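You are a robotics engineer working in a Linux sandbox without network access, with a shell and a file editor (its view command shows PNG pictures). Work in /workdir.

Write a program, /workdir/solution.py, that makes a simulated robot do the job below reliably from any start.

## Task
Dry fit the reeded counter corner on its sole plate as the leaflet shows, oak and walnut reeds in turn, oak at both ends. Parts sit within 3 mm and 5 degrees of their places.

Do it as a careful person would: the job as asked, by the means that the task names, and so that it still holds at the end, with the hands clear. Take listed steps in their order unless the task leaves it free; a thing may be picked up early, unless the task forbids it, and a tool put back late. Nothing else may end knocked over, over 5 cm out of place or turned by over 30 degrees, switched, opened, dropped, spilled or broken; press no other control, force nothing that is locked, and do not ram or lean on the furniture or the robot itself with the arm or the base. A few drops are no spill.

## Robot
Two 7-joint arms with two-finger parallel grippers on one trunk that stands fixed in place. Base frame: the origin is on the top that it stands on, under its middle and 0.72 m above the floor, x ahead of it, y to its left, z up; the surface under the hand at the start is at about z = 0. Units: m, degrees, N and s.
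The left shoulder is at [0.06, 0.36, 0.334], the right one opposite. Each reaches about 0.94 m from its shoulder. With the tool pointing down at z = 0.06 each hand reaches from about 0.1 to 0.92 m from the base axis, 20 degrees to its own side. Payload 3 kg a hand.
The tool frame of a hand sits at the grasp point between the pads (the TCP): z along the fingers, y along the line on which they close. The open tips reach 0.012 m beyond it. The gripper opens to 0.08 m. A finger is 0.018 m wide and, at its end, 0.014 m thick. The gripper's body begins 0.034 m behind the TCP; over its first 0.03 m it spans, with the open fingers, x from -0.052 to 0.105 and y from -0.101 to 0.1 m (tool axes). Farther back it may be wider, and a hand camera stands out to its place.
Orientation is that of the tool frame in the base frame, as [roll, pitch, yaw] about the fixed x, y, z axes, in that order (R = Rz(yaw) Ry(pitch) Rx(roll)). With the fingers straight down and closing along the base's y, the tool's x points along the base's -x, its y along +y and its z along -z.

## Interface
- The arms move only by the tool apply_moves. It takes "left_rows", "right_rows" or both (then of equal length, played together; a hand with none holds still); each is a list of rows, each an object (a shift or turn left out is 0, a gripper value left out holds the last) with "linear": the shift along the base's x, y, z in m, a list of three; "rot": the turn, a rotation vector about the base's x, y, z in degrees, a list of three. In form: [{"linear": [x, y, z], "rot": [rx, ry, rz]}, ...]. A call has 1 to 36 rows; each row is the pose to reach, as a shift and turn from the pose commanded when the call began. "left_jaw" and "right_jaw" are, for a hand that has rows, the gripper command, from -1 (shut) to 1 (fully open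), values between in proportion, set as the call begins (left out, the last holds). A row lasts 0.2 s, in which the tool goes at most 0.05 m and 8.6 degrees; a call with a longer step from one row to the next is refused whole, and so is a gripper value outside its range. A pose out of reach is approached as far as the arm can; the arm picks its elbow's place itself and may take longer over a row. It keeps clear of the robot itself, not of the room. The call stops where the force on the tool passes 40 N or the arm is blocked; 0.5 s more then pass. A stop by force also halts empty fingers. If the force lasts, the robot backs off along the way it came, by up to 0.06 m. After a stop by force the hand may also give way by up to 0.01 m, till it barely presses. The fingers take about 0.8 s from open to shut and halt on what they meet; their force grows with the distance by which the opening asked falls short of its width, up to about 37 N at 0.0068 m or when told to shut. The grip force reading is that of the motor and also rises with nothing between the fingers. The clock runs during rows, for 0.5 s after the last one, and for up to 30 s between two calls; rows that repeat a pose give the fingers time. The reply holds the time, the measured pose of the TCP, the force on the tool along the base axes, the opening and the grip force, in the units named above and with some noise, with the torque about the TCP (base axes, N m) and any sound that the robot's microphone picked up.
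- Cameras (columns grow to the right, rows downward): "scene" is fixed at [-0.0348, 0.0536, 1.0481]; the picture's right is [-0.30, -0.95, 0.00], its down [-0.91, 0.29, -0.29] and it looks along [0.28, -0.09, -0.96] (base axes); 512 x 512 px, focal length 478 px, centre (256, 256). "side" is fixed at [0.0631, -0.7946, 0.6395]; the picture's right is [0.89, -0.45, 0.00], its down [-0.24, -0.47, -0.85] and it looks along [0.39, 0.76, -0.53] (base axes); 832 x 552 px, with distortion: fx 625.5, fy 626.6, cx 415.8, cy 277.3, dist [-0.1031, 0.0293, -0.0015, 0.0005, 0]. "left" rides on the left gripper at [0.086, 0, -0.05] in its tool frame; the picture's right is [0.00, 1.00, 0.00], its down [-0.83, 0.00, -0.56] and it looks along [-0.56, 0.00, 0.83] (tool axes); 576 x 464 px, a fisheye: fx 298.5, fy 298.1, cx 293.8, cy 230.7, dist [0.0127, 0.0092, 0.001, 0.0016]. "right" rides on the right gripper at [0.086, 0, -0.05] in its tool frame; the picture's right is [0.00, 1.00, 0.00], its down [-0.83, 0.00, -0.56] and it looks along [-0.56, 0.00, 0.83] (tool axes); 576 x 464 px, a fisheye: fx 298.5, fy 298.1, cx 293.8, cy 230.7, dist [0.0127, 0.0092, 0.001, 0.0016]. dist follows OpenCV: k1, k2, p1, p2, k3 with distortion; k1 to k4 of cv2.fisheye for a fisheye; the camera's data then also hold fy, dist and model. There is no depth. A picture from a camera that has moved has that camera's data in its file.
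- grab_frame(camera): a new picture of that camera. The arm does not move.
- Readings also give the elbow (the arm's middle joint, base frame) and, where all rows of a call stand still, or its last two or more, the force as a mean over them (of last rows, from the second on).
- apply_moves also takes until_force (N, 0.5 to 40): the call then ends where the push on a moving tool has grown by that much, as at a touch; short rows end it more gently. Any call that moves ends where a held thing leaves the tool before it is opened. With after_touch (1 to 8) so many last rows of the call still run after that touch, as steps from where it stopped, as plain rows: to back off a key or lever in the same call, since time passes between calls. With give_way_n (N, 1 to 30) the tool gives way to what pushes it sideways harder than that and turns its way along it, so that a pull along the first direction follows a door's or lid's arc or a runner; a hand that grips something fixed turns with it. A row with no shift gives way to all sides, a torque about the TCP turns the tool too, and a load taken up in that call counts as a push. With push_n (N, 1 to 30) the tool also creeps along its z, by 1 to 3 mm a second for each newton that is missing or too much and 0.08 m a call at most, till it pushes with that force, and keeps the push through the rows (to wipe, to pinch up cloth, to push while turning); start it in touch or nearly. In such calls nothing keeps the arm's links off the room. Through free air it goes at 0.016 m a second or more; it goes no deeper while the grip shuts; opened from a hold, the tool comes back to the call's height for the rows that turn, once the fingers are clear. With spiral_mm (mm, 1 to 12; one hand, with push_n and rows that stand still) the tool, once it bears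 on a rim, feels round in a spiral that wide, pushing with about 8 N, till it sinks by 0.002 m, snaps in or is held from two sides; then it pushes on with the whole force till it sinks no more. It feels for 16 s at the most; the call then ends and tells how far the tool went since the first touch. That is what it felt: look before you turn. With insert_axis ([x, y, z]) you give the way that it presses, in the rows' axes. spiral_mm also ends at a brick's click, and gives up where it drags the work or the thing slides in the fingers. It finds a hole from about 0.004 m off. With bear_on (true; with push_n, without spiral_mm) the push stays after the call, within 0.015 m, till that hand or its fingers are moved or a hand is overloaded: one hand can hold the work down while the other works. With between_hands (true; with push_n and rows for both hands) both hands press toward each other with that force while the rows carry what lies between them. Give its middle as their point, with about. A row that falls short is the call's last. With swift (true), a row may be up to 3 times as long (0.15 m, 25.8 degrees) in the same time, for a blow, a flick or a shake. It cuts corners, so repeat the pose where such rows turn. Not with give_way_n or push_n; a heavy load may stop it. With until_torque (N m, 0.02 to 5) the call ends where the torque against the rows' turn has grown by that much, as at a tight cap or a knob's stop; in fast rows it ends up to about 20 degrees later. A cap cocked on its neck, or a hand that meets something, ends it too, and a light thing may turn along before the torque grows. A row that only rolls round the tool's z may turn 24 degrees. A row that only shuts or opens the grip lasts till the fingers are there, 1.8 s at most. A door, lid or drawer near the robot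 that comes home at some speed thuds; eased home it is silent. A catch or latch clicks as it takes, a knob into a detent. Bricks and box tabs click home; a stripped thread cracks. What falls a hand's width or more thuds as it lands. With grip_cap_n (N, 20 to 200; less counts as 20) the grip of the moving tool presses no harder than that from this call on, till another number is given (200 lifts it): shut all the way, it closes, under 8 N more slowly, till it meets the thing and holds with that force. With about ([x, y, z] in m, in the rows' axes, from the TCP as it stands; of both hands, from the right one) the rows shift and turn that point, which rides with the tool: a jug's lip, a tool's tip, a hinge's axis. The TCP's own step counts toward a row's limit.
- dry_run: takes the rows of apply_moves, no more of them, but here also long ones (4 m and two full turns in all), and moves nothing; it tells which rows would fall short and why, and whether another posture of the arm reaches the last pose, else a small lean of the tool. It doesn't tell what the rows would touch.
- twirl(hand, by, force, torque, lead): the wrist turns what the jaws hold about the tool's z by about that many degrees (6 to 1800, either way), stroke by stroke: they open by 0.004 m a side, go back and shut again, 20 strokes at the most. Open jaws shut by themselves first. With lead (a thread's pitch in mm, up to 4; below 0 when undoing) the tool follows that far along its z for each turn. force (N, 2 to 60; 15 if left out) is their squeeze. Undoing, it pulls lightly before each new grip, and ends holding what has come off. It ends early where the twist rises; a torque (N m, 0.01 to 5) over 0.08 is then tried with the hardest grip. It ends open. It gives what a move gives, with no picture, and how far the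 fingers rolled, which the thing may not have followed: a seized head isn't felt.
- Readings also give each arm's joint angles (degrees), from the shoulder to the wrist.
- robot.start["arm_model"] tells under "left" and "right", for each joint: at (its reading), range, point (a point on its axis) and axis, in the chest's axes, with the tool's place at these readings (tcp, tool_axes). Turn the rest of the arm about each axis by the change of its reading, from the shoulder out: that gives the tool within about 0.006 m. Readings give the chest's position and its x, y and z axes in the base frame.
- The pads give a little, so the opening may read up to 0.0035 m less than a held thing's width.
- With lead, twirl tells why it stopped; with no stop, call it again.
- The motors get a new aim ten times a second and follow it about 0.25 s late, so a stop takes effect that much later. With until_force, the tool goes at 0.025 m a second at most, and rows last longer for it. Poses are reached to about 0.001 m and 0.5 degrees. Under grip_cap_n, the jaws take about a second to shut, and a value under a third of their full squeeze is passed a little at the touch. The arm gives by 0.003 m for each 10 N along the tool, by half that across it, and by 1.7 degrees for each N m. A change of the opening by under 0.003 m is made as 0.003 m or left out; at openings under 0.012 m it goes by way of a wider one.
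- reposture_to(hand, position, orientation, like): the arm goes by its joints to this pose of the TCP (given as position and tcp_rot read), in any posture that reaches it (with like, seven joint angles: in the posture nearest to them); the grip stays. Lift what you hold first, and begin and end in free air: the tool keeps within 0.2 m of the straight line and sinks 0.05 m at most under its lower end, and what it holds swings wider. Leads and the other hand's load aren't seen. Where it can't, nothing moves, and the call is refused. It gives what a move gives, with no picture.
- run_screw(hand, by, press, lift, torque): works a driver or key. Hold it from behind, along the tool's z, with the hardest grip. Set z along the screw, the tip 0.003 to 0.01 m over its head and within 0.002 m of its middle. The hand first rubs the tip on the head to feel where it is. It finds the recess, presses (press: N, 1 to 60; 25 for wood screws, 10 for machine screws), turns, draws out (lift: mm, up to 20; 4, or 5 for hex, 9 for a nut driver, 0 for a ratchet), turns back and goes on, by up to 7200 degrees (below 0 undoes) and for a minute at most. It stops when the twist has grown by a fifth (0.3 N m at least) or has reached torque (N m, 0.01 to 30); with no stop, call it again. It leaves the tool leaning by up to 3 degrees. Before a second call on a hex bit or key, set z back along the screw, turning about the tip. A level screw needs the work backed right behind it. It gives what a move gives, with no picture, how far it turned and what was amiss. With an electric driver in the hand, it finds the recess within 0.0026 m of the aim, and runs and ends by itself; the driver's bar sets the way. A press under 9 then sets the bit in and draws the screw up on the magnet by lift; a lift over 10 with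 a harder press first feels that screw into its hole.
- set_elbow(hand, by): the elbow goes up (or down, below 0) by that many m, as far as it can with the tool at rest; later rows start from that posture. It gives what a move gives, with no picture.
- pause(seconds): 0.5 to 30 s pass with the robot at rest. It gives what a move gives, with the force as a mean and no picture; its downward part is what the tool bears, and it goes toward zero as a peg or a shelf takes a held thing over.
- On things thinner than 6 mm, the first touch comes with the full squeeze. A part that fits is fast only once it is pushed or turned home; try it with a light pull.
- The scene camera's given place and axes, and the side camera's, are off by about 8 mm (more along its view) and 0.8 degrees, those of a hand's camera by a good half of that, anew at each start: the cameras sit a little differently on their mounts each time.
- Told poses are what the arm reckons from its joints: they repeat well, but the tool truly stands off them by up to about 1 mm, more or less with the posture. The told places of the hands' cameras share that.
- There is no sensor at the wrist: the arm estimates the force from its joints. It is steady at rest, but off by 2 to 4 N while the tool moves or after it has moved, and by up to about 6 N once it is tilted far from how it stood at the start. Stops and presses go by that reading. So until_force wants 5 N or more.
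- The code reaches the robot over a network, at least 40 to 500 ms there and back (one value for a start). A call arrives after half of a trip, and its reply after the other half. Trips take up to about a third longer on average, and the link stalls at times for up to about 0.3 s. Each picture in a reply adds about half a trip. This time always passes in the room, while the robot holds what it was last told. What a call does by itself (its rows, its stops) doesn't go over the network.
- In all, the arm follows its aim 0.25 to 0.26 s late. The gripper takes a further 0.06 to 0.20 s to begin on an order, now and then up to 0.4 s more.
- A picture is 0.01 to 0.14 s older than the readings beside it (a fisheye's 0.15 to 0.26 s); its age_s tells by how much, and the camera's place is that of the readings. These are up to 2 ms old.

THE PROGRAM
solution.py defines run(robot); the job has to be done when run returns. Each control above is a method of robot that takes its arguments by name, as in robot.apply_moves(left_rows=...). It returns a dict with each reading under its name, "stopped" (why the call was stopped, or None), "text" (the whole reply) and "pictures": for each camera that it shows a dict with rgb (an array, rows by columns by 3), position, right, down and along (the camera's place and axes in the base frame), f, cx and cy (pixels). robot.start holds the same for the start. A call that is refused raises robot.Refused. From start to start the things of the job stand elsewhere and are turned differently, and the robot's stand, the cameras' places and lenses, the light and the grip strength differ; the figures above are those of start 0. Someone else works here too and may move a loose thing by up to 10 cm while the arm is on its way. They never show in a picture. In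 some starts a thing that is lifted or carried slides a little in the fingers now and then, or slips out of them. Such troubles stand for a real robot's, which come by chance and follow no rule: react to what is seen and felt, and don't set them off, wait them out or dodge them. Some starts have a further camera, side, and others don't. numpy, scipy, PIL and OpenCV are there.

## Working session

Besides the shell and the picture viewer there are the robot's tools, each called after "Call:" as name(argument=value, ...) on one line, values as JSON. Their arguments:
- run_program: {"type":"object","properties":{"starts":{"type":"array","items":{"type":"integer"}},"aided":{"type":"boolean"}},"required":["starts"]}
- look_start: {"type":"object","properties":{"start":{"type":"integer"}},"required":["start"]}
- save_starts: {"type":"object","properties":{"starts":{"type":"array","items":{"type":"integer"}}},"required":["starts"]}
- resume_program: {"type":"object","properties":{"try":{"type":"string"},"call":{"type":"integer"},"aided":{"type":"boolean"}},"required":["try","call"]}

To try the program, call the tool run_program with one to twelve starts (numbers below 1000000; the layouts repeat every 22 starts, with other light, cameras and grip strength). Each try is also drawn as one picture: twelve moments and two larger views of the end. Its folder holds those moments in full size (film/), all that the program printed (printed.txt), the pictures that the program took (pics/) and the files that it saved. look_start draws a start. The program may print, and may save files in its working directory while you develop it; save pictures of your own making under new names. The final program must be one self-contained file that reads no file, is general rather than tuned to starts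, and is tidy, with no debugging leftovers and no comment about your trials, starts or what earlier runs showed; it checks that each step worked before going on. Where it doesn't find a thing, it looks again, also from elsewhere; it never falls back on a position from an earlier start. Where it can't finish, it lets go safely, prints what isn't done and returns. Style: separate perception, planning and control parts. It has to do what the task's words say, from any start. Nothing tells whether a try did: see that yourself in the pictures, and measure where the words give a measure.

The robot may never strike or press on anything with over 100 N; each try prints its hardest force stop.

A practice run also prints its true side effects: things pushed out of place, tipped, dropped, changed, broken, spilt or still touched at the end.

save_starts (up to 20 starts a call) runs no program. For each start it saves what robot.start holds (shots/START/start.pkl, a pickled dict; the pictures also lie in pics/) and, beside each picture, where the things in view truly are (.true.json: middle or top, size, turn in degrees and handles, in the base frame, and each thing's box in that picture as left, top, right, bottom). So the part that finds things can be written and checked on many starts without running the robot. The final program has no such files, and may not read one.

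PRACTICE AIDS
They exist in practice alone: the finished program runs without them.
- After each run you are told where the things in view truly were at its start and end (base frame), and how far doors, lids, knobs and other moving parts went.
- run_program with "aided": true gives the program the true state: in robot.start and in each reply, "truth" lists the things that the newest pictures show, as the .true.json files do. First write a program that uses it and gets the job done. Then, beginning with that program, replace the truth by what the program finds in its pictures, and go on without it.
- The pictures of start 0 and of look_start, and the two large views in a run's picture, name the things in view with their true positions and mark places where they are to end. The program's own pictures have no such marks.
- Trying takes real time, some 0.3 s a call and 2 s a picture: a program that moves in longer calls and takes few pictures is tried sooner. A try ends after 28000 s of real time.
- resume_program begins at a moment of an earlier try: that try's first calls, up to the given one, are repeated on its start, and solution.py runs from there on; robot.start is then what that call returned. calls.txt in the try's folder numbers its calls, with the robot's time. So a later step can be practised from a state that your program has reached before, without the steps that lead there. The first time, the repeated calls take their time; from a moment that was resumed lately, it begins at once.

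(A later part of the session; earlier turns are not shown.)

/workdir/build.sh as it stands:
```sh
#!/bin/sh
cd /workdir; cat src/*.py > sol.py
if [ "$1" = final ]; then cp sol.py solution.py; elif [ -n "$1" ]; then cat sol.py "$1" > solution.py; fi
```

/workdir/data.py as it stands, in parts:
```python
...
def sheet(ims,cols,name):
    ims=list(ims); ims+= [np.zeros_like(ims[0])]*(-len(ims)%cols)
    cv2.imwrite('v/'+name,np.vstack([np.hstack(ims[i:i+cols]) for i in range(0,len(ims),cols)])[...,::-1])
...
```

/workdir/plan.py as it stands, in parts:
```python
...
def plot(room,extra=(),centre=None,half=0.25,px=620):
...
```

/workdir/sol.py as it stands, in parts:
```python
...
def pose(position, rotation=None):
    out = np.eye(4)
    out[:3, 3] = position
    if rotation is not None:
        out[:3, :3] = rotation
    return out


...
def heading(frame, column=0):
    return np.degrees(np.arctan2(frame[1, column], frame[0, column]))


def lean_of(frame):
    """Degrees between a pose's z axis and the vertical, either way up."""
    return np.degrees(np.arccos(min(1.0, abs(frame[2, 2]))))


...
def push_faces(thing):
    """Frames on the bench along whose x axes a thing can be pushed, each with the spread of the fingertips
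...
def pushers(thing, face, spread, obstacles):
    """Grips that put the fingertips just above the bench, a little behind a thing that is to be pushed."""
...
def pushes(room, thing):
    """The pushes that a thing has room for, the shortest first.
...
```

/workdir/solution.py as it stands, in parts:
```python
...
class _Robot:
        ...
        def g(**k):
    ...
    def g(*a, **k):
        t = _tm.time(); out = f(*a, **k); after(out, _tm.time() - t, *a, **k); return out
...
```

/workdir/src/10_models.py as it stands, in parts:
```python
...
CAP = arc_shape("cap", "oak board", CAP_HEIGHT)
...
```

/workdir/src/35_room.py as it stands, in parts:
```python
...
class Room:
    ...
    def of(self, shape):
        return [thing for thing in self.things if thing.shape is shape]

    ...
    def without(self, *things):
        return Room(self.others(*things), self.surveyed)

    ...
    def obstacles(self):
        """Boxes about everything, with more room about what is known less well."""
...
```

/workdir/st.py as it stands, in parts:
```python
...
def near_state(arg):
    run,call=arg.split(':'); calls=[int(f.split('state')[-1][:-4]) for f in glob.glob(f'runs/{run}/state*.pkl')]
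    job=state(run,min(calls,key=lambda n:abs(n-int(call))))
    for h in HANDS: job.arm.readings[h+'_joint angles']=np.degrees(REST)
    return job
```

```bash
cd /workdir && cat src/60_control.py src/70_job.py
```

```text
# =============================================================================
# Control
# =============================================================================

class Mishap(Exception):
    """A step did not go as planned. `place` is where things may no longer be as they were."""

    def __init__(self, text, place=None):
        super().__init__(text)
        self.place = place


class Arm:
    """One arm with its gripper and camera. Tool poses are given in the frame that the camera's data use."""

    ROW_TIME, MOST_ROWS = 0.2, 36

    def __init__(self, robot, readings, hand):
        self.robot, self.readings, self.hand = robot, readings, hand
        self.model = ArmModel(robot.start, hand)
        self.lens = None
        self.bias = np.zeros(3)
        self.offset = EYE
        self.barred = []
        self.load = None
        self.pressing = None

    def _call(self, control, **arguments):
        self.pressing = None
        self.readings.update(control(**arguments))
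        if self.load and self.opening < 5 * MM:
            lost, self.load = self.load.at(self.tool @ self.load.pose), None
            raise Mishap(f"the {lost.shape.name} slipped out of the {self.hand} hand", lost.middle)

    def _read(self, name):
        return np.array(self.readings[f"{self.hand}_{name}"])

    @property
    def joints(self):
        return np.radians(self._read("joint angles"))

    @property
    def tool(self):
        rotation = Rotation.from_euler("xyz", self._read("tcp_rot"), degrees=True).as_matrix()
        return pose(self._read("position") + self.bias, rotation)

    @property
    def opening(self):
        return float(self._read("grip_width"))

    @property
    def force(self):
        return self._read("ft_force")

    def links(self, farthest=7):
        """Cubes about the links, for masking them out of pictures."""
        keep = self.model.ball_links <= farthest
        return Boxes.around(self.model.balls(self.joints)[keep], 0.85 * self.model.ball_radii[keep])

    def failure(self, tool, text, place=None):
        """A mishap that also keeps the planner off the tool pose at which it happened."""
        self.barred.append(tool)
        return Mishap(text, place)

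    def swing(self, joints):
        """Go to a posture by the joints. Tells whether the robot found a way to it."""
        tool = self.model.forward(joints)
        angles = Rotation.from_matrix(tool[:3, :3]).as_euler("xyz", degrees=True)
        try:
            self._call(self.robot.reposture_to, hand=self.hand, position=(tool[:3, 3] - self.bias).tolist(),
                       orientation=angles.tolist(), like=np.degrees(joints).tolist())
        except self.robot.Refused:
            return False
        if self.readings["stopped"] or length(self.tool[:3, 3] - tool[:3, 3]) > 15 * MM:
            raise Mishap(f"the {self.hand} arm was held up on its way")
        return self.is_at(joints)

    def is_at(self, joints):
        return np.abs(self.joints - joints).max() < 0.5 and length((self.tool - self.model.forward(joints))[:3, 3]) < 0.02

    def _rows(self, start, legs):
        """Rows along straight legs, each given as its end pose and its speed."""
        here, rows = start, []
        for end, speed in legs:
            step = difference(here, end)
            count = max(1, int(np.ceil(max(length(step[:3]) / (speed * self.ROW_TIME), length(step[3:]) / 0.1))))
            rows += [difference(start, between(here, end, (k + 1) / count)) for k in range(count)]
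            here = end
        return rows

    def glide(self, *legs, opening=None, wait=0, **options):
        """Set the jaws, wait so many rows, then move in straight lines. Tells whether the move was stopped.

        Rows count from the pose last commanded, which lies beyond the tool while it is pressing on something.
        """
        start = self.tool if self.pressing is None else self.pressing
        rows = [np.zeros(6)] * wait + self._rows(start, legs)
        rows = [rows[k] for k in np.linspace(len(rows) - 1, 0, min(len(rows), self.MOST_ROWS - 1)).astype(int)[::-1]]
        options[f"{self.hand}_rows"] = [{"linear": row[:3].tolist(), "rot": np.degrees(row[3:]).tolist()}
                                        for row in rows + rows[-1:]]
        if opening is not None:
            options[f"{self.hand}_jaw"] = float(np.clip(2 * opening / JAW_OPEN - 1, -1, 1))
        self._call(self.robot.apply_moves, **options)
        stopped, end = bool(self.readings["stopped"]), legs[-1][0] if legs else start
        if not stopped and ("until_force" in options or not legs) and 2 * MM < self.tool[2, 3] - end[2, 3] < 12 * MM:
            self.pressing = end
        return stopped

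    def reach(self, *legs, slack=3 * MM, **options):
        """Glide, and insist on getting there."""
        stopped, end = self.glide(*legs, **options), legs[-1][0]
        miss = difference(self.tool, end)
        if length(miss[:3]) > slack or length(miss[3:]) > 10 * slack:
            raise self.failure(end, f"the {self.hand} hand fell short", self.tool[:3, 3] if stopped else None)

    def edge_to(self, joints):
        """Glide to the tool pose of a posture close by, unless the tool is about there."""
        tool = self.model.forward(joints)
        if length(difference(self.tool, tool)[:3]) > 15 * MM:
            self.glide((tool, 0.12))

    def set_jaws(self, opening):
        self.glide(opening=opening, wait=3 + int(abs(opening - self.opening) / JAW_OPEN * 5))

    def rise(self):
        """Go straight up till the hand and its load clear what stands on the bench."""
        carried = PALM + fingers(JAW_OPEN) + (self.load.boxes if self.load else Boxes())
        height = TRAVEL_HEIGHT - carried.placed(self.tool).lowest().min()
        if height > 8 * MM:
            self.reach((raised(self.tool, min(height, 24 * MM)), 0.06), (raised(self.tool, height), 0.15), slack=10 * MM)

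    def look(self, other):
        """Let the arm come to rest and take a picture."""
        self._call(self.robot.pause, seconds=0.5)
        picture = self.robot.grab_frame(camera=self.hand)["pictures"][self.hand]
        self.lens = self.lens or Lens(picture)
        view = View(picture, self.lens, self.opening, self.links(5) + other.links() + CAMERA_POST)
        self.bias = view.tool[:3, 3] - self._read("position")
        return view


class Rig:
    """Both arms. One works at a time while the other rests, leaning back."""

    def __init__(self, robot, room):
        self.robot, self.room = robot, room
        readings = dict(robot.start)
        self.arms = {hand: Arm(robot, readings, hand) for hand in HANDS}
        self.rng = np.random.default_rng(0)

    def other(self, arm):
        return self.arms[HANDS[arm.hand == "left"]]

    def space(self, arm, obstacles, other_resting=True):
        other = self.other(arm)
        joints = REST if other_resting else other.joints
        return Space(arm.model, arm.joints, obstacles, other.model.balls(joints), other.model.ball_radii, arm.barred)

    def swing(self, arm, joints):
        """Take an arm to a posture; close to the other arm it goes in a straight line."""
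        for attempt in range(4):
            space = self.space(arm, self.room.obstacles(), other_resting=False)
            arm.edge_to(space.backed_off(arm.joints))
            route = space.route(arm.joints, space.backed_off(joints), arm.load, self.rng, direct=attempt != 1)
            if route and all(arm.swing(posture) for posture in route):
                arm.edge_to(joints)
                return
        raise arm.failure(arm.model.forward(joints), f"the {arm.hand} arm finds no way")

    def rest(self, arm):
        if not arm.is_at(REST):
            self.swing(arm, REST)

    def travel(self, arm, joints):
        self.rest(self.other(arm))
        self.swing(arm, joints)

    def look(self, arm):
        return arm.look(self.other(arm))


class Scout:
    """Takes the cameras round and keeps the model of the room up to date."""

    # For the left hand: the x and y to look at, the azimuth and the distance. The right hand mirrors it.
    TOUR = ((0.4, 0.51, -30, 0.55), (0.36, 0.47, -100, 0.45), (0.42, 0.47, 10, 0.45), (0.27, 0.47, 130, 0.45),
            (0.3, 0.15, -120, 0.45), (0.42, 0.15, -10, 0.45))
    # Changes of azimuth, distance and slope to fall back on where an arm can't take the view asked for.
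    VARIANTS = sorted(itertools.product((0, 15, -15, 30, -30), (0, 0.06, 0.12), (26, 8, 42)),
                      key=lambda variant: abs(variant[0]) / 20 + variant[1] / 0.05 + abs(variant[2] - 26) / 12)

    def __init__(self, rig, room):
        self.rig, self.room = rig, room
        self.tours = 0

    def _view(self, arm, target, azimuth, distance):
        """A list with a view of a spot on the bench; empty where the arm can't get one."""
        for swivel, farther, slope in self.VARIANTS:
            tool = viewpoint(np.r_[target[:2], 0.0], azimuth + swivel, distance + farther, slope)
            reach = self.rig.space(arm, self.room.obstacles()).stand(tool, arm.load)
            if reach:
                try:
                    self.rig.travel(arm, reach.joints)
                except Mishap:
                    continue
                return [self.rig.look(arm)]
        return []

    def _tour(self):
        """Views of the whole bench; each tour takes them from elsewhere than the one before."""
        views, swivel = [], (0, 45, -45)[self.tours % 3]
        self.tours += 1
        for arm, (x, y, azimuth, distance) in itertools.product(self.rig.arms.values(), self.TOUR):
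            views += self._view(arm, (x, arm.model.side * y), arm.model.side * azimuth + swivel, distance)
        return views

    def _calibrate(self, views):
        """Find the sole plate and, on it, how each camera sits. Returns the further views taken, or None."""
        plate = Search(views, []).rough_plate((0.05, 0.7, -0.6, 0.6))
        if plate is None:
            return None
        fits, more = {}, []
        for arm in reversed(self.rig.arms.values()):
            for azimuths in ((-90, -10, 70), (-130, -50, 30, 110)):
                for azimuth in azimuths:
                    more += self._view(arm, plate.middle, arm.model.side * azimuth, 0.29)
                fit = calibrate([view for view in views + more if view.lens is arm.lens], plate, Boxes())
                if fit.holds(0.8):
                    fits[arm] = fit.pose
                    break
            else:
                return None
        plate.pose = between(*fits.values(), 0.5)
        for arm, seen in fits.items():
            arm.offset = seen @ inverse(plate.pose)
        self.room.things.append(plate)
        return more

    def _recount(self, views, region):
        """Strike out the loose things that the views belie, then look for whatever is lacking."""
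        room = self.room
        for thing in room.loose():
            if is_gone(views, thing, room.others(thing)):
                room.things.remove(thing)
        for part in map(room.seated, room.next_slots()):
            if room.lacking(part.shape) and is_there(views, part, room.things):
                room.things.append(as_it_stands(views, part, room.things))
        search = Search(views, room.things)
        for awkward, shape in itertools.product((False, True), STOCK):
            if room.lacking(shape) and (shape in LOOSE or not awkward):
                for thing in search.find(shape, room.lacking(shape), region, awkward):
                    room.admit(thing)

    def survey(self):
        """Look over the whole bench."""
        views = self._tour()
        if not self.room.of(PLATE):
            more = self._calibrate(views)
            if more is None:
                return
            views += more
        self._recount(views, self.room.bench())
        self.room.surveyed = True

    def look_around(self, place):
        """Look over the part of the bench about a place."""
        arms = sorted(self.rig.arms.values(), key=lambda arm: abs(length(place[:2] - arm.model.shoulder[:2]) - 0.48))
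        views = []
        for arm, azimuth in itertools.product(arms, (-110, 0, 110, 180)):
            if len(views) < 4:
                views += self._view(arm, place, azimuth, 0.36)
        x0, x1, y0, y1 = self.room.bench()
        self._recount(views, (max(x0, place[0] - 0.25), min(x1, place[0] + 0.25),
                              max(y0, place[1] - 0.25), min(y1, place[1] + 0.25)))


class Fitter:
    """Carries out moves, and checks each stage by sight or by touch."""

    # Where to feel for a slot, in millimetres along the arc and out from it.
    NUDGES = sorted(itertools.product((0, 1.5, -1.5, 3, -3), (0, 1.5, -1.5)), key=lambda n: np.hypot(n[0], 1.4 * n[1]))

    def __init__(self, rig, room):
        self.rig, self.room = rig, room

    def _look_between(self, arm):
        """A view from high up, with the empty jaws open so that they hide little."""
        if arm.opening < 30 * MM:
            arm.set_jaws(50 * MM)
        return self.rig.look(arm)

    def _spot(self, views, thing):
        """Bring a thing's pose up to date from the view from above it and, later, the one from close by."""
        others = self.room.others(thing)
        fit = examine(views, thing, others, 6 * MM if len(views) == 1 else 3 * MM)
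        if not fit.holds(0.55) or belies(views[-1], thing.at(fit.pose), others):
            self.room.things.remove(thing)
            raise Mishap(f"the {thing.shape.name} is not where it was", thing.middle)
        ends_in_sight = len(views) == 1 or thing.shape is not CAP
        if ends_in_sight or mismatch(thing, thing.at(fit.pose)) > 3 * MM:
            thing.pose = fit.pose

    def _approach(self, arm, move):
        """Bring the jaws to just above a thing. Returns the grip's tool pose, or None if the plan no longer fits."""
        thing, grip, planned = move.thing, move.grip, move.thing.pose
        hand = (PALM + fingers(grip.opening)).placed(grip.tool)
        standoff = 12 * MM + max(fingers(0.0).placed(grip.tool).landing(thing.boxes, grip.opening / 2 + 2 * PUSH_GAP),
                                 hand.landing(self.room.without(thing).obstacles(), 6 * MM))
        self.rig.travel(arm, move.reach.joints)
        views = []
        for _ in range(2):
            views.append(self.rig.look(arm) if views else self._look_between(arm))
            self._spot(views, thing)
            tool = thing.pose @ inverse(planned) @ grip.tool
            change = difference(grip.tool, tool)
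            if length(change[:3]) > 5 * MM or length(change[3:]) > np.radians(5):
                return None
            arm.reach((raised(tool, standoff), 0.12), opening=grip.opening)
        return tool

    def fetch(self, arm, move):
        """Take a thing and lift it. Tells whether that was done; if not, the thing's pose has been corrected."""
        tool = self._approach(arm, move)
        if tool is None:
            return False
        arm.reach((tool, 0.025), until_force=9)
        arm.set_jaws(0.0)
        self.room.things.remove(move.thing)
        least = move.thing.shape.size[1] if move.grip.rough else move.grip.width
        if not least - 4.5 * MM < arm.opening < move.grip.width + 2.5 * MM:
            arm.set_jaws(move.grip.opening)
            raise arm.failure(tool, f"the jaws missed the {move.thing.shape.name}", move.thing.middle)
        arm.load = move.grip.load
        self._lift(arm)
        return True

    def _lift(self, arm):
        """Lift the load, a leaning bar at first along its length. An arc that tips in the jaws is laid down again."""
        start, load = arm.tool, arm.load
        clear, axis = sidestep(self.room, load, start, arm.opening), (start @ load.pose)[:3, 2]
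        if load.shape in BARS and 0.85 < axis[2] < 0.998:
            arm.glide((pose(15 * MM * axis) @ start, 0.025), until_force=15)
        elif not np.allclose(clear, start):
            arm.glide((raised(start, 3 * MM), 0.02), (raised(clear, 3 * MM), 0.025), until_force=12)
        arm.rise()
        if load.shape in ARCS and not fit_load(self.rig.look(arm), load).holds(0.55):
            raise arm.failure(start, f"the {load.shape.name} tipped in the hand", self.let_down(arm))

    def push(self, arm, move):
        """Set the fingertips down behind a thing and push it along the bench."""
        tool = self._approach(arm, move)
        if tool is None:
            return
        arm.barred.append(tool)
        arm.reach((tool, 0.025), until_force=9)
        arm.glide((pose(move.push.way) @ tool, 0.025), until_force=12)
        arm.glide((pose(-PUSH_GAP * unit(move.push.way)) @ arm.tool, 0.02))
        move.thing.pose = move.push.slide @ move.thing.pose
        arm.rise()
        self._spot([self._look_between(arm)], move.thing)

    def _sight_guide(self, arm, view, slot):
        """Note how far off this hand's camera shows the arc that guides a part to its slot, if it shows it."""
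        guide = self.room.of(slot.guide)[0]
        sunk = [thing for thing in self.room.things if thing.slot and thing.shape in (STUD,) + REEDS and slot.guide is RIB]
        offset = guide_offset(view, guide, boxes_of(self.room.others(guide, *sunk)) + arm.load.boxes.placed(view.tool))
        if offset is not None:
            arm.offset = offset

    def _aim(self, arm, goal):
        """Look at the load and at its goal from close above. Returns the goal's pose as this camera sees it."""
        entry = goal.slot.entry if goal.slot else 20 * MM
        above = raised(goal.pose @ inverse(arm.load.pose), entry + 20 * MM)
        arm.reach((above, 0.12))
        if goal.slot and goal.shape in ARCS:
            arm.glide((pose(-0.12 * goal.pose[:3, 0]) @ above, 0.12))
        view = self.rig.look(arm)
        fit = fit_load(view, arm.load)
        if fit.holds(0.55):
            arm.load = arm.load.at(fit.pose)
        elif goal.slot:
            raise Mishap(f"the {goal.shape.name} can't be made out in the hand")
        if not goal.slot:
            return goal.pose
        self._sight_guide(arm, view, goal.slot)
        return arm.offset @ goal.pose

    def _short(self, arm, placing, tool):
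        """How far above a tool pose the hand has to stop."""
        return shortfall(tool, arm.load, arm.opening, placing.opening, 1 * MM, self.room.obstacles())

    def _insert(self, arm, placing, target):
        """Feel for the load's slot and push it in. Tells whether it went in as far as the hand can follow."""
        slot, hold = placing.goal.slot, inverse(arm.load.pose)
        short = self._short(arm, placing, placing.goal.pose @ hold)
        if short > slot.drop + 2 * MM:
            raise Mishap(f"the {slot.shape.name} sits badly in the hand")
        end = max(short, -1.5 * MM)
        begun = max(end, slot.entry - 7 * MM)

        def push(tool, height, speed, force):
            arm.glide((raised(tool, height), speed), until_force=force)
            return arm.tool[2, 3] - tool[2, 3] < max(height, 0.0) + 2.5 * MM

        arm.reach((raised(target @ hold, slot.entry + 14 * MM), 0.08))
        for along, out in self.NUDGES:
            tool = nudged(self.room, placing.goal.at(target), along * MM, out * MM) @ hold
            arm.glide((raised(arm.tool, max(0.0, tool[2, 3] + slot.entry + 4 * MM - arm.tool[2, 3])), 0.03),
                      (raised(tool, slot.entry + 4 * MM), 0.025))
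            if push(tool, begun, 0.01, 8 if slot.shape in ARCS else 13):
                if push(tool, end, 0.025, 14):
                    return True
                break
        arm.glide((raised(tool, slot.entry + 20 * MM), 0.04))
        return False

    def _set_down(self, arm, placing, target):
        """Lower the load till it stands on the bench, or the hand can go no deeper."""
        tool = target @ inverse(arm.load.pose)
        end = max(self._short(arm, placing, tool), -3 * MM)
        touched = arm.glide((raised(tool, 4 * MM), 0.025), (raised(tool, end), 0.008), until_force=7)
        if not touched and arm.tool[2, 3] > tool[2, 3] + end + 4 * MM:
            raise arm.failure(tool, f"the {arm.hand} hand fell short")
        return True

    def _sink(self, arm, opening):
        """Feel whether a reed that was let go has sunk home; if not, take its tip and feel for the hole below."""
        low = arm.tool
        for nudge in (0, 2, -2, 3.5, -3.5, 0):
            arm.glide((raised(low, 6 * MM), 0.03))
            arm.set_jaws(0.0)
            if arm.opening < 5 * MM:
                return True
            aside = pose(nudge * MM * cross(low[:3, 1], UP)) @ low
            arm.glide((raised(aside, 7 * MM), 0.02), (aside, 0.01), until_force=12)
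            arm.set_jaws(opening)
        return False

    def deliver(self, arm, placing):
        """Bring the load to its goal and let go. Tells whether that was done; if not, the load has shifted."""
        goal, planned = placing.goal, arm.load.pose
        self.rig.travel(arm, placing.reach.joints)
        for _ in range(3):
            target = self._aim(arm, goal)
            if length(difference(planned, arm.load.pose)[3:]) > np.radians(7):
                return False
            if (self._insert if goal.slot else self._set_down)(arm, placing, target):
                break
        else:
            raise Mishap(f"the {goal.shape.name} does not go in", goal.middle)
        load, opening = arm.load, self._let_go(arm, placing.opening)
        felt = goal.slot and goal.shape in REEDS
        if felt and not self._sink(arm, opening):
            raise Mishap(f"the {goal.shape.name} does not sink home", goal.middle)
        self.room.things.append(goal)
        arm.rise()
        if not felt:
            self._check(arm, goal, load)
        return True

    def _let_go(self, arm, least):
        """Open the jaws as wide as there is room for, so that nothing clings to a pad. Returns the opening."""
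        def squeeze(opening):
            return fingers(opening).placed(arm.tool).landing(self.room.obstacles(), 4 * MM)

        wider = (min(JAW_OPEN, arm.opening + gap * MM) for gap in (40, 30, 20))
        opening = first(opening for opening in wider if squeeze(opening) <= max(0.0, squeeze(least))) or least
        arm.load = None
        arm.set_jaws(opening)
        return opening

    def _check(self, arm, part, load):
        """See that a part is where it was put; if not, feel whether it has come up between the jaws."""
        view, others = self.rig.look(arm), self.room.others(part)
        if part.slot:
            done = is_seated(view, replace(part, pose=arm.offset @ part.pose), boxes_of(others))
        else:
            fit = examine([view], part, others, 6 * MM)
            part.pose, done = fit.pose, fit.holds(0.55)
        if not done:
            self.room.things.remove(part)
            arm.set_jaws(0.0)
            if arm.opening > 5 * MM:
                arm.load = load
                raise Mishap(f"the {part.shape.name} clung to the {arm.hand} hand")
            raise Mishap(f"the {part.shape.name} does not seem to sit right", part.middle)

    def let_down(self, arm):
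        """For want of a plan, lower the load where it is till it touches, and let go. Returns the place."""
        lowest = (hand_with(arm.load).placed(arm.tool)).lowest().min()
        low = raised(arm.tool, -lowest)
        for force in (7, 12, 12) if arm.load.shape in ARCS else (7,):
            arm.glide((low, 0.025), until_force=force)
        self._let_go(arm, min(JAW_OPEN, arm.opening + 12 * MM))
        arm.rise()
        return arm.tool[:3, 3]


# =============================================================================
# The job
# =============================================================================

class Job:
    """Works through the leaflet's steps and picks up again after mishaps."""

    # The effort, in steps, that may be spent on one part, and what a survey counts for.
    PATIENCE, SURVEY_EFFORT = 40, 6

    def __init__(self, robot):
        self.robot, self.room = robot, Room()
        self.rig = Rig(robot, self.room)
        self.scout, self.fitter = Scout(self.rig, self.room), Fitter(self.rig, self.room)
        self.planner = Planner(self.room, lambda hand, obstacles: self.rig.space(self.rig.arms[hand], obstacles))
        self.arm = self.rig.arms["left"]
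        self.effort = self.detours = self.setbacks = self.written_off = 0
        self.doubt = None

    def _forgive(self):
        """Let the hands try again where they have failed."""
        for arm in self.rig.arms.values():
            arm.barred.clear()

    def _survey(self):
        """Look over the bench; parts that this brings no trace of are not sought again before they are due."""
        missing = self.room.missing()
        self.effort += self.SURVEY_EFFORT
        self._forgive()
        self.scout.survey()
        if self.room.surveyed and self.room.missing() >= missing:
            self.written_off = self.room.missing()

    def _deliver(self, placing):
        if self.fitter.deliver(self.arm, placing):
            self.detours, self.setbacks = self.detours + 1, 0

    def _unload(self, to_slot):
        """Find a place for a load whose plan has failed."""
        arm = self.arm
        placing = self.setbacks < 6 and self.planner.placing(arm.hand, arm.load, arm.opening, to_slot)
        if placing:
            self._deliver(placing)
        else:
            self.doubt, self.setbacks = self.fitter.let_down(arm), 0

    def _carry_out(self, move):
        self.arm = self.rig.arms[move.hand]
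        if move.placing is None:
            self.detours += 1
            self.fitter.push(self.arm, move)
        elif self.fitter.fetch(self.arm, move):
            self.setbacks = 0
            self._deliver(move.placing)

    def _step(self):
        """Do what is most pressing."""
        self.arm.rise()
        if self.arm.load:
            self._unload(to_slot=self.setbacks < 2)
        elif self.doubt is not None:
            place, self.doubt = self.doubt, None
            self.scout.look_around(place)
        else:
            move = self.room.missing() <= self.written_off and self.planner.next_move(self.arm.hand, self.detours)
            if move:
                self._carry_out(move)
            else:
                self._survey()

    def _attempt(self, action, *arguments):
        """Do something; after a mishap, note where to look again."""
        try:
            action(*arguments)
        except (Mishap, self.robot.Refused) as mishap:
            print(f"Setback: {mishap}.")
            self.setbacks += 1
            if getattr(mishap, "place", None) is not None:
                self.doubt = mishap.place

    def work(self):
        for arm in self.rig.arms.values():
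            self._attempt(arm.glide, (raised(arm.tool, max(0.0, 0.38 - arm.tool[2, 3])), 0.2))
        fewest = len(SLOTS)
        while self.room.open_slots() and self.effort < self.PATIENCE:
            self.effort += 1
            self._attempt(self._step)
            if len(self.room.open_slots()) < fewest:
                fewest, self.effort, self.detours = len(self.room.open_slots()), 0, 0
                self.written_off = min(self.written_off, self.room.missing())
                self._forgive()

    def withdraw(self):
        """Set down what is still held and take the hands clear."""
        for _ in range(8):
            self._attempt(self.arm.rise)
            if self.arm.load:
                self._attempt(self._unload, False)
        for arm in self.rig.arms.values():
            self._attempt(self.rig.rest, arm)

    def report(self):
        undone = [slot.shape.name for slot in self.room.open_slots()]
        print("Not fitted: " + ", ".join(undone) + "." if undone else "The corner is dry fitted.")


def run(robot):
    job = Job(robot)
    try:
        job.work()
    finally:
        job.withdraw()
        job.report()
```

```bash
cd /workdir && cat t32.py t31.py plan.py st.py hook_dev.py
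```

```text
from plan import *
def why(job,t):
    room=job.room; ob=room.without(t).obstacles(); spaces=[job.planner.space_for(h,ob) for h in HANDS]
    for face,spread,stray in push_faces(t):
        gs=list(pushers(t,face,spread,ob)); print('face %.0f'%heading(face),len(gs),sorted({round(lean_of(g.tool)) for g in gs}))
    plain = sorted(all_grips(t), key=lambda grip: grip.cost + lean_of(grip.tool) / 20)[:16]
    rows={}
    for slide,grips in pushes(room,t):
        ok=[g for g in plain if shortfall(slide@g.tool,g.load,g.width,min(JAW_OPEN,g.width+.012),.006,ob)<=0]
        re=any(s.descent(slide@g.tool,.15,3.) for g in ok for s in spaces)
        free=[g for g in grips if is_free(push_track(g.tool,slide),g.opening,ob)]
        fr=any(s.descent(g.tool,.15,15.) and s.descent(slide@g.tool,.15,15.) for g in free for s in spaces)
        rows.setdefault(round(np.degrees(np.arctan2(slide[1,3],slide[0,3]))),[]).append('%d:%s%s'%(length(slide[:3,3])*1e3,'G' if re else 'g' if ok else '-','P' if fr else 'p' if free else '-'))
    for k,v in rows.items(): print(k,' '.join(v))
if __name__=='__main__':
  for arg in sys.argv[1:]:
    job=near_state(arg); t=[t for t in job.room.loose() if t.lying and t.shape is job.room.next_slots()[0].shape]; t=max(t,key=lambda t:t.middle[0]); print(arg,t.middle); why(job,t)
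from plan import *
from t13 import simulate
for arg in sys.argv[1:]:
    job=near_state(arg); simulate(job.room,job.planner,arg)
from st import *
def plot(room,extra=(),centre=None,half=0.25,px=620):
    x0,y0=(0.33,room.plate.middle[1]) if centre is None else centre[:2]
    k=px/2/half; im=np.full((px,px,3),255,np.uint8)
    f=lambda p:np.stack([px/2-(p[...,1]-y0)*k,px/2-(p[...,0]-x0)*k],-1)
    def boxes(b,col,fill):
        for c in sorted(b.corners(),key=lambda c:c[:,2].max()):
            if c[:,2].min()>0.5: continue
            h=cv2.convexHull((f(c)*8).astype(np.int32))
            if fill: cv2.fillPoly(im,[h],col,cv2.LINE_AA,3)
            else: cv2.polylines(im,[h],True,col,1,cv2.LINE_AA,3)
    boxes(TRUNK+CAMERA_POST,(210,210,210),True); boxes(BRACKETS.placed(room.plate.pose),(90,90,90),True)
    C={'stud':(0,170,0),'dowel':(255,0,255),'oak reed':(220,170,0),'walnut reed':(120,40,0),'top rib':(230,220,150),'cap':(200,130,60)}
    for t in sorted(room.things,key=lambda t:t.middle[2]): boxes(t.boxes,C.get(t.shape.name,(170,190,220)),True)
    for b,col in extra: boxes(b,col,False)
    cv2.rectangle(im,(0,0),(px-1,px-1),(0,0,0))
    return im
if __name__=='__main__':
    ims=[]
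    for run,call,c in (('024_start40',84,(.25,-.28)),('024_start41',232,(.52,-.5)),('024_start43',68,(.33,.08)),('024_start36',68,(.45,-.25))):
        import os
        calls=sorted(int(f.split('state')[-1][:-4]) for f in glob.glob(f'runs/{run}/state*.pkl')); call=min(calls,key=lambda n:abs(n-call))
        ims.append(plot(state(run,call).room,centre=c,half=.22,px=520))
    sheet(ims,2,'a.png')
from data import *
import sol
_SH = {s.name: s for s in list(STOCK) + [PLATE]}
def lt(ts): return [Thing(_SH[n], p, SLOTS[k] if k is not None else None) for n, p, k in ts]
def state(run, call):
    d=pickle.load(open(f'runs/{run}/state{call}.pkl','rb'))
    class R:
        start={**d['start'], **d['readings'], 'arm_model': d['start']['arm_model']}
        Refused=KeyError
        reposture_to=apply_moves=pause=None
    job=Job(R); job.room.things[:]=lt(d['things']); job.room.surveyed=d['surveyed']; job.arm=job.rig.arms[d['hand']]
    for h,(lens,bias,load) in d['arms'].items():
        x=job.rig.arms[h]; x.lens=Lens.__new__(Lens); x.lens.__dict__.update(lens or {}); x.bias=bias; x.load=first(lt(load))
    return job
_L={}
def view(run,no):
    e=pickle.load(open(f'runs/{run}/view{no:03d}.pkl','rb'))
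    L=_L.setdefault((run,e['hand']),Lens(e['rgb'])); L.bench_colour=e['bench']
    last=sorted(glob.glob(f'runs/{run}/state*.pkl'),key=lambda f:int(f.split('state')[-1][:-4]))[-1]
    lens=pickle.load(open(last,'rb'))['arms'][e['hand']][0]
    L.error=lens['error'] if lens else e['error']
    v=View(e['rgb'],L,e['opening'],Boxes(*e['robot'])[8:]); v.tag=e['tag']; v.hand=e['hand']; v.things=lt(e['things']); v.load=first(lt(e['load'])); v.truth=e['truth']; v.call=e['call']; v.no=no; v.opening=e['opening']
    return v
def swings(run):
    out=[]; f=open(f'runs/{run}/swings.pkl','rb')
    while True:
        try: out.append(pickle.load(f))
        except EOFError: return out
def near_state(arg):
    run,call=arg.split(':'); calls=[int(f.split('state')[-1][:-4]) for f in glob.glob(f'runs/{run}/state*.pkl')]
    job=state(run,min(calls,key=lambda n:abs(n-int(call))))
    for h in HANDS: job.arm.readings[h+'_joint angles']=np.degrees(REST)
    return job


# ---- development hook ----
import pickle as _pk, time as _tm, os as _os, traceback as _tb, sys as _sys
np.set_printoptions(suppress=True, precision=2, linewidth=200)
_RESUME = None
_STOP = None
_PRELOAD = False
#CONFIG
_N = [0]; _RAW = []; _T0 = _tm.time(); _J = []
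_LOG = open('log.txt', 'w')
def _log(*a):
    print('[%d %ds]' % (_N[0], _tm.time() - _T0), *a, file=_LOG, flush=True)
def _mm(frame): 
    t = untwist(frame); return np.r_[t[:3] * 1e3, np.degrees(t[3:])]
def _dd(a, b, mid=None):
    t = difference(a, b)
    if mid is not None: t[:3] = carry(b @ inverse(a), mid) - mid
    return np.r_[t[:3] * 1e3, np.degrees(t[3:])]
_SH = {s.name: s for s in list(STOCK) + [PLATE]}
def _dump_things(ts): return [(t.shape.name, t.pose, SLOTS.index(t.slot) if t.slot else None) for t in ts]
def _load_things(ts): return [Thing(_SH[n], p, SLOTS[k] if k is not None else None) for n, p, k in ts]
class _Robot:
    def __init__(s, r):
        s.r = r; s.Refused = r.Refused; s.start = dict(r.start)
    def __getattr__(s, name):
        f = getattr(s.r, name)
        def g(**k):
            _N[0] += 1
            try: out = f(**k)
            except s.Refused as e:
                _log('REFUSED', name, str(e)[:200]); raise
            if name == 'apply_moves':
                h = 'left' if 'left_rows' in k else 'right'
                if out['stopped'] or 'until_force' in k or 'push_n' in k or 'short' in out['text']:
                    _log('   move', h, 'F', np.array(out[h + '_ft_force']), 'w %.1f' % (out[h + '_grip_width'] * 1e3), 'z %.1f' % (out[h + '_position'][2] * 1e3), 'stop:', out['stopped'], out['text'][:260] if 'short' in out['text'] else '')
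            elif out.get('stopped'): _log('   ', name, 'stop:', out['stopped'])
            if name == 'grab_frame': s.last = out['pictures'][k['camera']]; s.truth = out.get('truth')
            return out
        return g
def _wrap(owner, name, after):
    f = getattr(owner, name) if not isinstance(owner, dict) else owner[name]
    def g(*a, **k):
        t = _tm.time(); out = f(*a, **k); after(out, _tm.time() - t, *a, **k); return out
    if isinstance(owner, dict): owner[name] = g
    else: setattr(owner, name, g)
def _saw(view, dt, rig, arm):
    tag = _sys._getframe(2).f_code.co_name; view.no = len(_RAW); _RAW.append(1)
    _pk.dump(dict(tag=tag, call=_N[0], hand=arm.hand, rgb=rig.robot.last, opening=arm.opening, robot=(view.robot.frames, view.robot.halves), error=arm.lens.error, bench=arm.lens.bench_colour,
                  things=_dump_things(rig.room.things), load=_dump_things([arm.load] if arm.load else []), truth=rig.robot.truth), open('view%03d.pkl' % view.no, 'wb'))
_wrap(Rig, 'look', _saw)
_wrap(Planner, 'next_move', lambda m, dt, *a: _log('PLAN %.0fs' % dt, m and '%s %s %s -> %s cost %.1f/%.1f/%.1f lean %d open %d' % (m.hand, m.thing.shape.name, m.thing.middle * 1e3, 'push' if not m.placing else 'slot%d' % SLOTS.index(m.placing.goal.slot) if m.placing.goal.slot else m.placing.goal.middle * 1e3, m.grip.cost, m.reach.cost, m.placing.cost if m.placing else 0, lean_of(m.grip.tool), m.grip.opening * 1e3)))
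_wrap(globals(), 'fit_load', lambda f, dt, v, l: _log('  load v%d' % v.no, _mm(f.pose @ inverse(l.pose)), 'sup %.2f n %d' % (f.support, f.count)))
_wrap(globals(), 'guide_offset', lambda o, dt, v, g, b: _log('  guide', None if o is None else _dd(g.pose, o @ g.pose, g.middle)))
_wrap(globals(), 'examine', lambda f, dt, vs, t, *a: _sys._getframe(2).f_code.co_name in ('_spot', '_check') and _log('  ', _sys._getframe(2).f_code.co_name, t.shape.name, 'v%d' % vs[-1].no, _dd(t.pose, f.pose, t.middle), 'sup %.2f n %d' % (f.support, f.count)))
_wrap(globals(), 'is_seated', lambda f, dt, v, p, b: _log('  seat v%d' % v.no, f))
_wrap(Arm, 'set_jaws', lambda f, dt, a, o: _sys._getframe(2).f_code.co_name == '_sink' and a.opening > .005 and _log('  SINK', a.opening))
_wrap(Scout, '_recount', lambda o, dt, s, *a: _log('RECOUNT %.0fs lacking' % dt, {k.name: s.room.lacking(k) for k in STOCK if s.room.lacking(k)}))
_sw = Arm.swing; _SWINGS = open('swings.pkl', 'wb')
def _sw2(arm, joints):
    e = dict(call=_N[0] + 1, hand=arm.hand, start=arm.joints, goal=joints, other=_J[0].rig.other(arm).joints, ok=False, load=bool(arm.load))
    try:
        e['ok'] = _sw(arm, joints); return e['ok']
    finally:
        if not e['ok']: _log('  SWING failed', np.degrees(joints).round(), np.degrees(arm.joints).round())
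        e['end'] = arm.joints; _pk.dump(e, _SWINGS); _SWINGS.flush()
Arm.swing = _sw2
_mi = Mishap.__init__
def _mi2(s, *a): _mi(s, *a); _log('MISHAP', *a)
Mishap.__init__ = _mi2
_st = Job._step
def _st2(job):
    a = job.rig.arms
    _pk.dump(dict(things=_dump_things(job.room.things), surveyed=job.room.surveyed, tours=job.scout.tours, hand=job.arm.hand, doubt=job.doubt, start={k: v for k, v in job.robot.start.items() if k != 'pictures'},
                  arms={h: (x.lens and {k: v for k, v in x.lens.__dict__.items() if k != 'coarse_rays'}, x.bias, _dump_things([x.load] if x.load else [])) for h, x in a.items()}, offsets={h: x.offset for h, x in a.items()}, readings={k: v for k, v in job.arm.readings.items() if k != 'pictures'}), open('state%d.pkl' % _N[0], 'wb'))
    if _STOP and _STOP(job): job.effort = 999; return
    return _st(job)
Job._step = _st2
def run(robot):
    robot = _Robot(robot)
    if _RESUME:
        d = _pk.load(open('/workdir/runs/%s/state%d.pkl' % _RESUME, 'rb')); _N[0] = _RESUME[1]
        robot.start = {**d['start'], **d['readings'], 'arm_model': d['start']['arm_model']}
    job = Job(robot); _J.append(job)
    if _PRELOAD:
        import glob
        for f in sorted(glob.glob('/workdir/pre/*.pkl')):
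            d = _pk.load(open(f, 'rb'))
            if np.allclose(d['key'], robot.start['pictures']['scene']['position']): _log('preloaded', f); break
        else: d = None
    if _RESUME or _PRELOAD and d:
        job.room.things[:] = _load_things(d['things']); job.room.surveyed = d['surveyed']; job.scout.tours = d['tours']; job.arm = job.rig.arms[d['hand']]; job.doubt = d.get('doubt')
        for h, (lens, bias, load) in d['arms'].items():
            x = job.rig.arms[h]; x.lens = Lens.__new__(Lens); x.lens.__dict__.update(lens); x.lens.coarse_rays = x.lens.rays(np.stack(np.meshgrid(*[np.arange(0, n, 2) for n in x.lens.size]), -1)); x.offset = d.get('offsets', {}).get(h, EYE); x.bias = bias; x.load = first(_load_things(load))
    if _RESUME:
        _g = Arm.glide; _c = [2]
        def _skip(s, *a, **k):
            if _c[0] > 0: _c[0] -= 1; return False
            return _g(s, *a, **k)
        Arm.glide = _skip
    try:
        job.work(); job.withdraw(); job.report()
    except Exception:
        _log(_tb.format_exc()); print(_tb.format_exc()[-600:])
    import resource; _log('END open', len(job.room.open_slots()), 'rss', resource.getrusage(0).ru_maxrss // 1024)
```

```bash
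cd /workdir && ./build.sh && cat > t33.py <<'EOF'
from plan import *
job=near_state('024_start40:68'); room=job.room
cap=room.of(CAP)[0]; print(cap.middle, heading(cap.pose), cap.pose[:3,3])
print([ (t.shape.name,(t.middle*1e3).round().tolist()) for t in room.things])
ims=[plot(room,centre=(.3,-.25),half=.35,px=700)]
sheet(ims,1,'a.png')
ob=room.without(cap).obstacles()
for face,spread,stray in push_faces(cap):
    gs=list(pushers(cap,face,spread,ob)); print('face %.0f'%heading(face),len(gs),sorted({round(lean_of(g.tool)) for g in gs}))
for p in pushes(room,cap): print((p.way*1e3).round(), len(p.grips))
EOF
python3 t33.py; cat src/35_room.py; sed -n 1,140p src/10_models.py
```

```text
[ 0.218 -0.319  0.011] 14.904266358593011 [ 0.075 -0.357 -0.   ]
[('sole plate', [285.0, 0.0, 12.0]), ('leaflet', [623.0, 60.0, 133.0]), ('carton', [655.0, 430.0, 35.0]), ('carton', [655.0, -440.0, 35.0]), ('rack', [416.0, -276.0, 13.0]), ('rack', [448.0, 289.0, 13.0]), ('top rib', [128.0, 158.0, 9.0]), ('cap', [218.0, -319.0, 11.0]), ('oak reed', [428.0, 399.0, 59.0]), ('oak reed', [412.0, 183.0, 59.0]), ('oak reed', [420.0, 291.0, 59.0]), ('oak reed', [478.0, 314.0, 59.0]), ('oak reed', [474.0, 260.0, 59.0]), ('walnut reed', [470.0, 206.0, 59.0]), ('walnut reed', [424.0, 345.0, 59.0]), ('walnut reed', [482.0, 368.0, 59.0]), ('walnut reed', [416.0, 237.0, 59.0]), ('stud', [552.0, -282.0, 51.0]), ('stud', [360.0, -52.0, 10.0]), ('stud', [208.0, -146.0, 51.0]), ('stud', [463.0, -442.0, 51.0]), ('dowel', [478.0, 44.0, 14.0]), ('dowel', [421.0, -70.0, 14.0]), ('dowel', [315.0, -3.0, 14.0])]
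face 15 0 []
face -165 21 [0, 15, 28]
[-24.  -6.   0.] 21
[-21. -14.   0.] 21
[-25.   2.   0.] 21
[-39. -10.   0.] 21
[-33. -23.   0.] 21
[-40.   4.   0.] 21
[-55.   5.   0.] 21
[-53. -14.   0.] 21
[-45. -31.   0.] 21
[-68. -18.   0.] 21
[-57. -40.   0.] 21
[-70.   6.   0.] 21
[-82. -22.   0.] 21
[-70. -49.   0.] 21
[-85.   8.   0.] 21
[-97. -26.   0.] 21
[-82. -57.   0.] 21
[-100.    9.    0.] 21
[-111.  -30.    0.] 21
[-94. -66.   0.] 21
[-115.   10.    0.] 21
[-107.  -74.    0.] 21
[-126.  -33.    0.] 21
[-129.   12.    0.] 21
[-140.  -37.    0.] 21
[-119.  -83.    0.] 21
[-144.   13.    0.] 21
[-155.  -41.    0.] 21
[-131.  -92.    0.] 21
[-159.   14.    0.] 21
[-144. -100.    0.] 21
[-174.   16.    0.] 21
[-169.  -45.    0.] 21
[-184.  -49.    0.] 21
[-156. -109.    0.] 21
[-189.   17.    0.] 21
[-198.  -53.    0.] 21
[-168. -117.    0.] 21
[-204.   18.    0.] 21
[-213.  -57.    0.] 21
[-180. -126.    0.] 21
[-219.   20.    0.] 21
[-193. -134.    0.] 21
[-205. -143.    0.] 21
[-217. -152.    0.] 21
# =============================================================================
# Planning: the room
# =============================================================================

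UNSEEN = Boxes.spanning((-150, 1000, -900, 900, 0, 130), (450, 1000, -900, 900, 0, 310))
SIDES = Boxes.spanning((-500, 1500, 880, 1000, 0, 1500), (-500, 1500, -1000, -880, 0, 1500))
BERTHS = {LEAFLET: 6 * MM, CARTON: 3 * MM}


class Room:
    """What stands where, as far as it is known. A thing in a hand is not part of it."""

    def __init__(self, things=(), surveyed=False):
        self.things = list(things)
        self.surveyed = surveyed

    def of(self, shape):
        return [thing for thing in self.things if thing.shape is shape]

    @property
    def plate(self):
        return self.of(PLATE)[0]

    def loose(self):
        return [thing for thing in self.things if thing.shape in LOOSE and not thing.slot]

    def others(self, *things):
        return [thing for thing in self.things if thing not in things]

    def without(self, *things):
        return Room(self.others(*things), self.surveyed)

    def lacking(self, shape):
        return STOCK[shape] - len(self.of(shape))

    def missing(self):
        """How many of the parts are nowhere known to be."""
        return sum(self.lacking(shape) for shape in LOOSE)

    def bench(self, border=0.0):
        """The bench top as (x0, x1, y0, y1); the sole plate is fixed half way along it."""
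        middle = self.plate.middle[1]
        return (-0.1 + border, 0.75 - border, middle - 0.62 + border, middle + 0.62 - border)

    def open_slots(self):
        filled = [thing.slot for thing in self.things]
        return [slot for slot in SLOTS if slot not in filled]

    def next_slots(self):
        """The open slots of the leaflet's present step."""
        slots = self.open_slots()
        return [slot for slot in slots if slot.shape is slots[0].shape]

    def seated(self, slot):
        return Thing(slot.shape, self.plate.pose @ slot.place, slot)

    def admit(self, thing):
        """Add a thing that has been found; if it sits in an open slot, it counts as fitted."""
        seats = [self.seated(slot) for slot in self.open_slots() if slot.shape is thing.shape]
        self.things.append(first(seat for seat in seats if mismatch(thing, seat) < 2.5 * MM) or thing)

    def when_due(self, shape):
        """The room as it will be when the last part of a shape is to be fetched."""
        slots = self.open_slots()
        before = slots[:max(k for k, slot in enumerate(slots) if slot.shape is shape)]
        used = [thing for thing in self.loose() if thing.shape in {slot.shape for slot in before} - {shape}]
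        return Room(self.others(*used) + [self.seated(slot) for slot in before], self.surveyed)

    def obstacles(self):
        """Boxes about everything, with more room about what is known less well."""
        sets = [CAMERA_POST, TRUNK] + [thing.boxes.grown(BERTHS.get(thing.shape, 0.0)) for thing in self.things]
        if self.of(PLATE):
            sets += [BRACKETS.placed(self.plate.pose), SIDES.placed(shift(y=self.plate.middle[1]))]
        if not self.surveyed:
            sets.append(UNSEEN[:1])
        if not self.of(LEAFLET):
            sets.append(UNSEEN[1:].placed(shift(x=0.04 * self.surveyed)))
        return Boxes.joined(sets)


# =============================================================================
# Models of the things
# =============================================================================

ARC_INNER, ARC_OUTER, ARC_HALF_ANGLE = 135 * MM, 193 * MM, 45.0
STUD_RADIUS, STUD_ANGLES = 152 * MM, (-36.0, -12.0, 12.0, 36.0)
REED_RADIUS, REED_ANGLES = 177.5 * MM, tuple(9.75 * k for k in range(-4, 5))
DOWEL_RADIUS, DOWEL_ANGLES = 152 * MM, (-24.0, 0.0, 24.0)
PLATE_HEIGHT, RIB_HEIGHT, CAP_HEIGHT = 24 * MM, 18 * MM, 22 * MM
STUD_LENGTH, STUD_WIDTH, STUD_THICKNESS = 102 * MM, 40 * MM, 18 * MM
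TENON_LENGTH, TENON_WIDTH = 16 * MM, 22 * MM
REED_LENGTH, REED_WIDTH, REED_DEPTH, REED_BORE = 105 * MM, 21.6 * MM, 18 * MM, 22.8 * MM
DOWEL_LENGTH, DOWEL_WIDTH, DOWEL_DEPTH = 28 * MM, 12 * MM, 12 * MM
PLAY = 0.4 * MM
RACK_HEIGHT, RACK_FLOOR = 26 * MM, 6 * MM
LEAFLET_WIDTH, LEAFLET_LENGTH, LEAFLET_LEAN = 0.422, 0.303, 28.7


@dataclass(eq=False)
class Shape:
    """What a kind of thing looks like and what room it takes.

    `edges` has a row for each sample of an edge: its place, its direction and
    the normals of the two faces that meet there. `rims` marks the samples on
    the border of a top face, which show even where they are no outline.
    `skin` are points that show its material, the first of them its anchor;
    `halo` are points close by that do not. A `bright` thing is lighter than
    whatever borders on it.
    """
    name: str
    material: str
    edges: np.ndarray
    rims: np.ndarray
    boxes: Boxes
    skin: np.ndarray
    halo: np.ndarray
    spacing: float
    bright: bool = False
    round: bool = False
    size: tuple = (0.0, 0.0, 0.0)


def on_arc(radius, angle, height=0.0):
    """A pose on an arc about the origin, with x along the arc and y toward its centre."""
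    return turn("z", angle) @ shift(radius, 0, height) @ turn("z", 90)


def rectangle(width, depth):
    return np.array([[1, 1], [-1, 1], [-1, -1], [1, -1]]) * (width / 2, depth / 2)


def circle(diameter, count=32):
    angles = np.arange(count) * 2 * np.pi / count
    return np.c_[np.cos(angles), np.sin(angles)] * diameter / 2


def sample_edge(start, end, face_a, face_b, spacing):
    count = max(1, round(length(end - start) / spacing))
    return [(start + (end - start) * (k + 0.5) / count, unit(end - start), face_a, face_b) for k in range(count)]


def loft_edges(rings, spacing):
    """The edges of a convex solid given by (polygon, height) rings from its foot to its top."""
    rings = np.array([np.c_[polygon, np.full(len(polygon), z)] for polygon, z in rings])
    after = np.roll(rings, -1, 1)
    walls = unit(cross(after[:-1] - rings[:-1], rings[1:] - rings[:-1]))
    faces = np.concatenate([np.broadcast_to(-UP, walls[:1].shape), walls, np.broadcast_to(UP, walls[:1].shape)])
    edges = []
    for i, j in np.ndindex(rings.shape[:2]):
        edges += sample_edge(rings[i, j], after[i, j], faces[i + 1, j], faces[i, j], spacing)
        if i < len(walls) and length(rings[i + 1, j] - rings[i, j]) > spacing:
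            edges += sample_edge(rings[i, j], rings[i + 1, j], walls[i, j], walls[i, j - 1], spacing)
    return np.array(edges)


def chamfered(section, height, chamfer):
    """Rings of a bar with chamfered ends; section(less) is its polygon, narrower by `less`."""
    end, half = section(2 * chamfer), height / 2
    return [(end, -half), (section(0), chamfer - half), (section(0), half - chamfer), (end, half)]


def lattice(xs, ys, zs):
    return np.array(list(itertools.product(xs, ys, zs)), float)


def bar_points(width, thickness, height):
    """Skin and halo of a bar that lies along z about the origin."""
    across = (0.0, -0.35 * width, 0.35 * width) if width > thickness else (0.0,)
    skin = lattice(across, [0], np.array([0, -1, 1, -2, 2, -3, 3]) * (height / 2 - 6 * MM) / 3)
    stations, out = np.array([-0.25, 0, 0.25]) * height, np.array([-1, 1])
    halo = np.concatenate([lattice(out * (width / 2 + 6 * MM), [0], stations),
                           lattice([0], out * (thickness / 2 + 6 * MM), stations),
                           lattice([0, 0], [0], out * (height / 2 + 8 * MM))])
    return skin, halo


def rod_shape(name, material, width, height, chamfer):
    spacing = width / 10
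    edges = loft_edges(chamfered(lambda less: circle(width - less), height, chamfer), spacing)
    boxes = Boxes([turn("z", a) for a in (0, 60, 120)], [(0.49 * width, 0.26 * width, height / 2)] * 3)
    return Shape(name, material, edges, np.zeros(len(edges), bool), boxes, *bar_points(width, width, height),
                 spacing, round=True, size=(width, width, height))


def stud_shape():
    spacing, half = 2 * MM, STUD_LENGTH / 2 - TENON_LENGTH
    size = (STUD_WIDTH, STUD_THICKNESS, STUD_LENGTH)
    boxes = Boxes([EYE, EYE], [(STUD_WIDTH / 2, STUD_THICKNESS / 2, half),
                               (TENON_WIDTH / 2, STUD_THICKNESS / 2, STUD_LENGTH / 2)])
    body = loft_edges([(rectangle(STUD_WIDTH, STUD_THICKNESS), z) for z in (-half, half)], spacing)
    tenons = loft_edges(chamfered(lambda less: rectangle(TENON_WIDTH - less, STUD_THICKNESS - less),
                                  STUD_LENGTH, 1.5 * MM), spacing)
    edges = np.concatenate([body[np.abs(body[:, 0, 0]) > TENON_WIDTH / 2], tenons[np.abs(tenons[:, 0, 2]) > half]])
    skin, halo = bar_points(*size)
    return Shape("stud", "plywood", edges, np.zeros(len(edges), bool), boxes, skin[boxes.distances(skin).min(1) == 0],
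                 halo, spacing, size=size)


def arc_outline(inner=ARC_INNER, outer=ARC_OUTER, half_angle=ARC_HALF_ANGLE):
    angles = np.radians(np.linspace(-half_angle, half_angle, 61))
    ring = np.c_[np.cos(angles), np.sin(angles)]
    return np.concatenate([ring * outer, ring[::-1] * inner])


def arc_holes(with_dowels):
    holes = [(on_arc(REED_RADIUS, a), circle(REED_BORE, 24)) for a in REED_ANGLES]
    holes += [(on_arc(STUD_RADIUS, a), rectangle(TENON_WIDTH + 2 * PLAY, STUD_THICKNESS + 2 * PLAY))
              for a in STUD_ANGLES]
    if with_dowels:
        holes += [(on_arc(DOWEL_RADIUS, a), circle(DOWEL_WIDTH + 2 * PLAY, 16)) for a in DOWEL_ANGLES]
    return [polygon @ frame[:2, :2].T + frame[:2, 3] for frame, polygon in holes]


def arc_shape(name, material, height, holes=()):
    """A quarter ring; its origin is the ring's centre, level with its underside."""
    spacing, edges = 3 * MM, []
    for polygon in [arc_outline()] + [hole[::-1] for hole in holes]:
        corners = np.c_[polygon, np.full(len(polygon), height)]
        for start, end in zip(corners, np.roll(corners, -1, 0)):
            edges += sample_edge(start, end, UP, unit(cross(end - start, UP)), spacing)
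```

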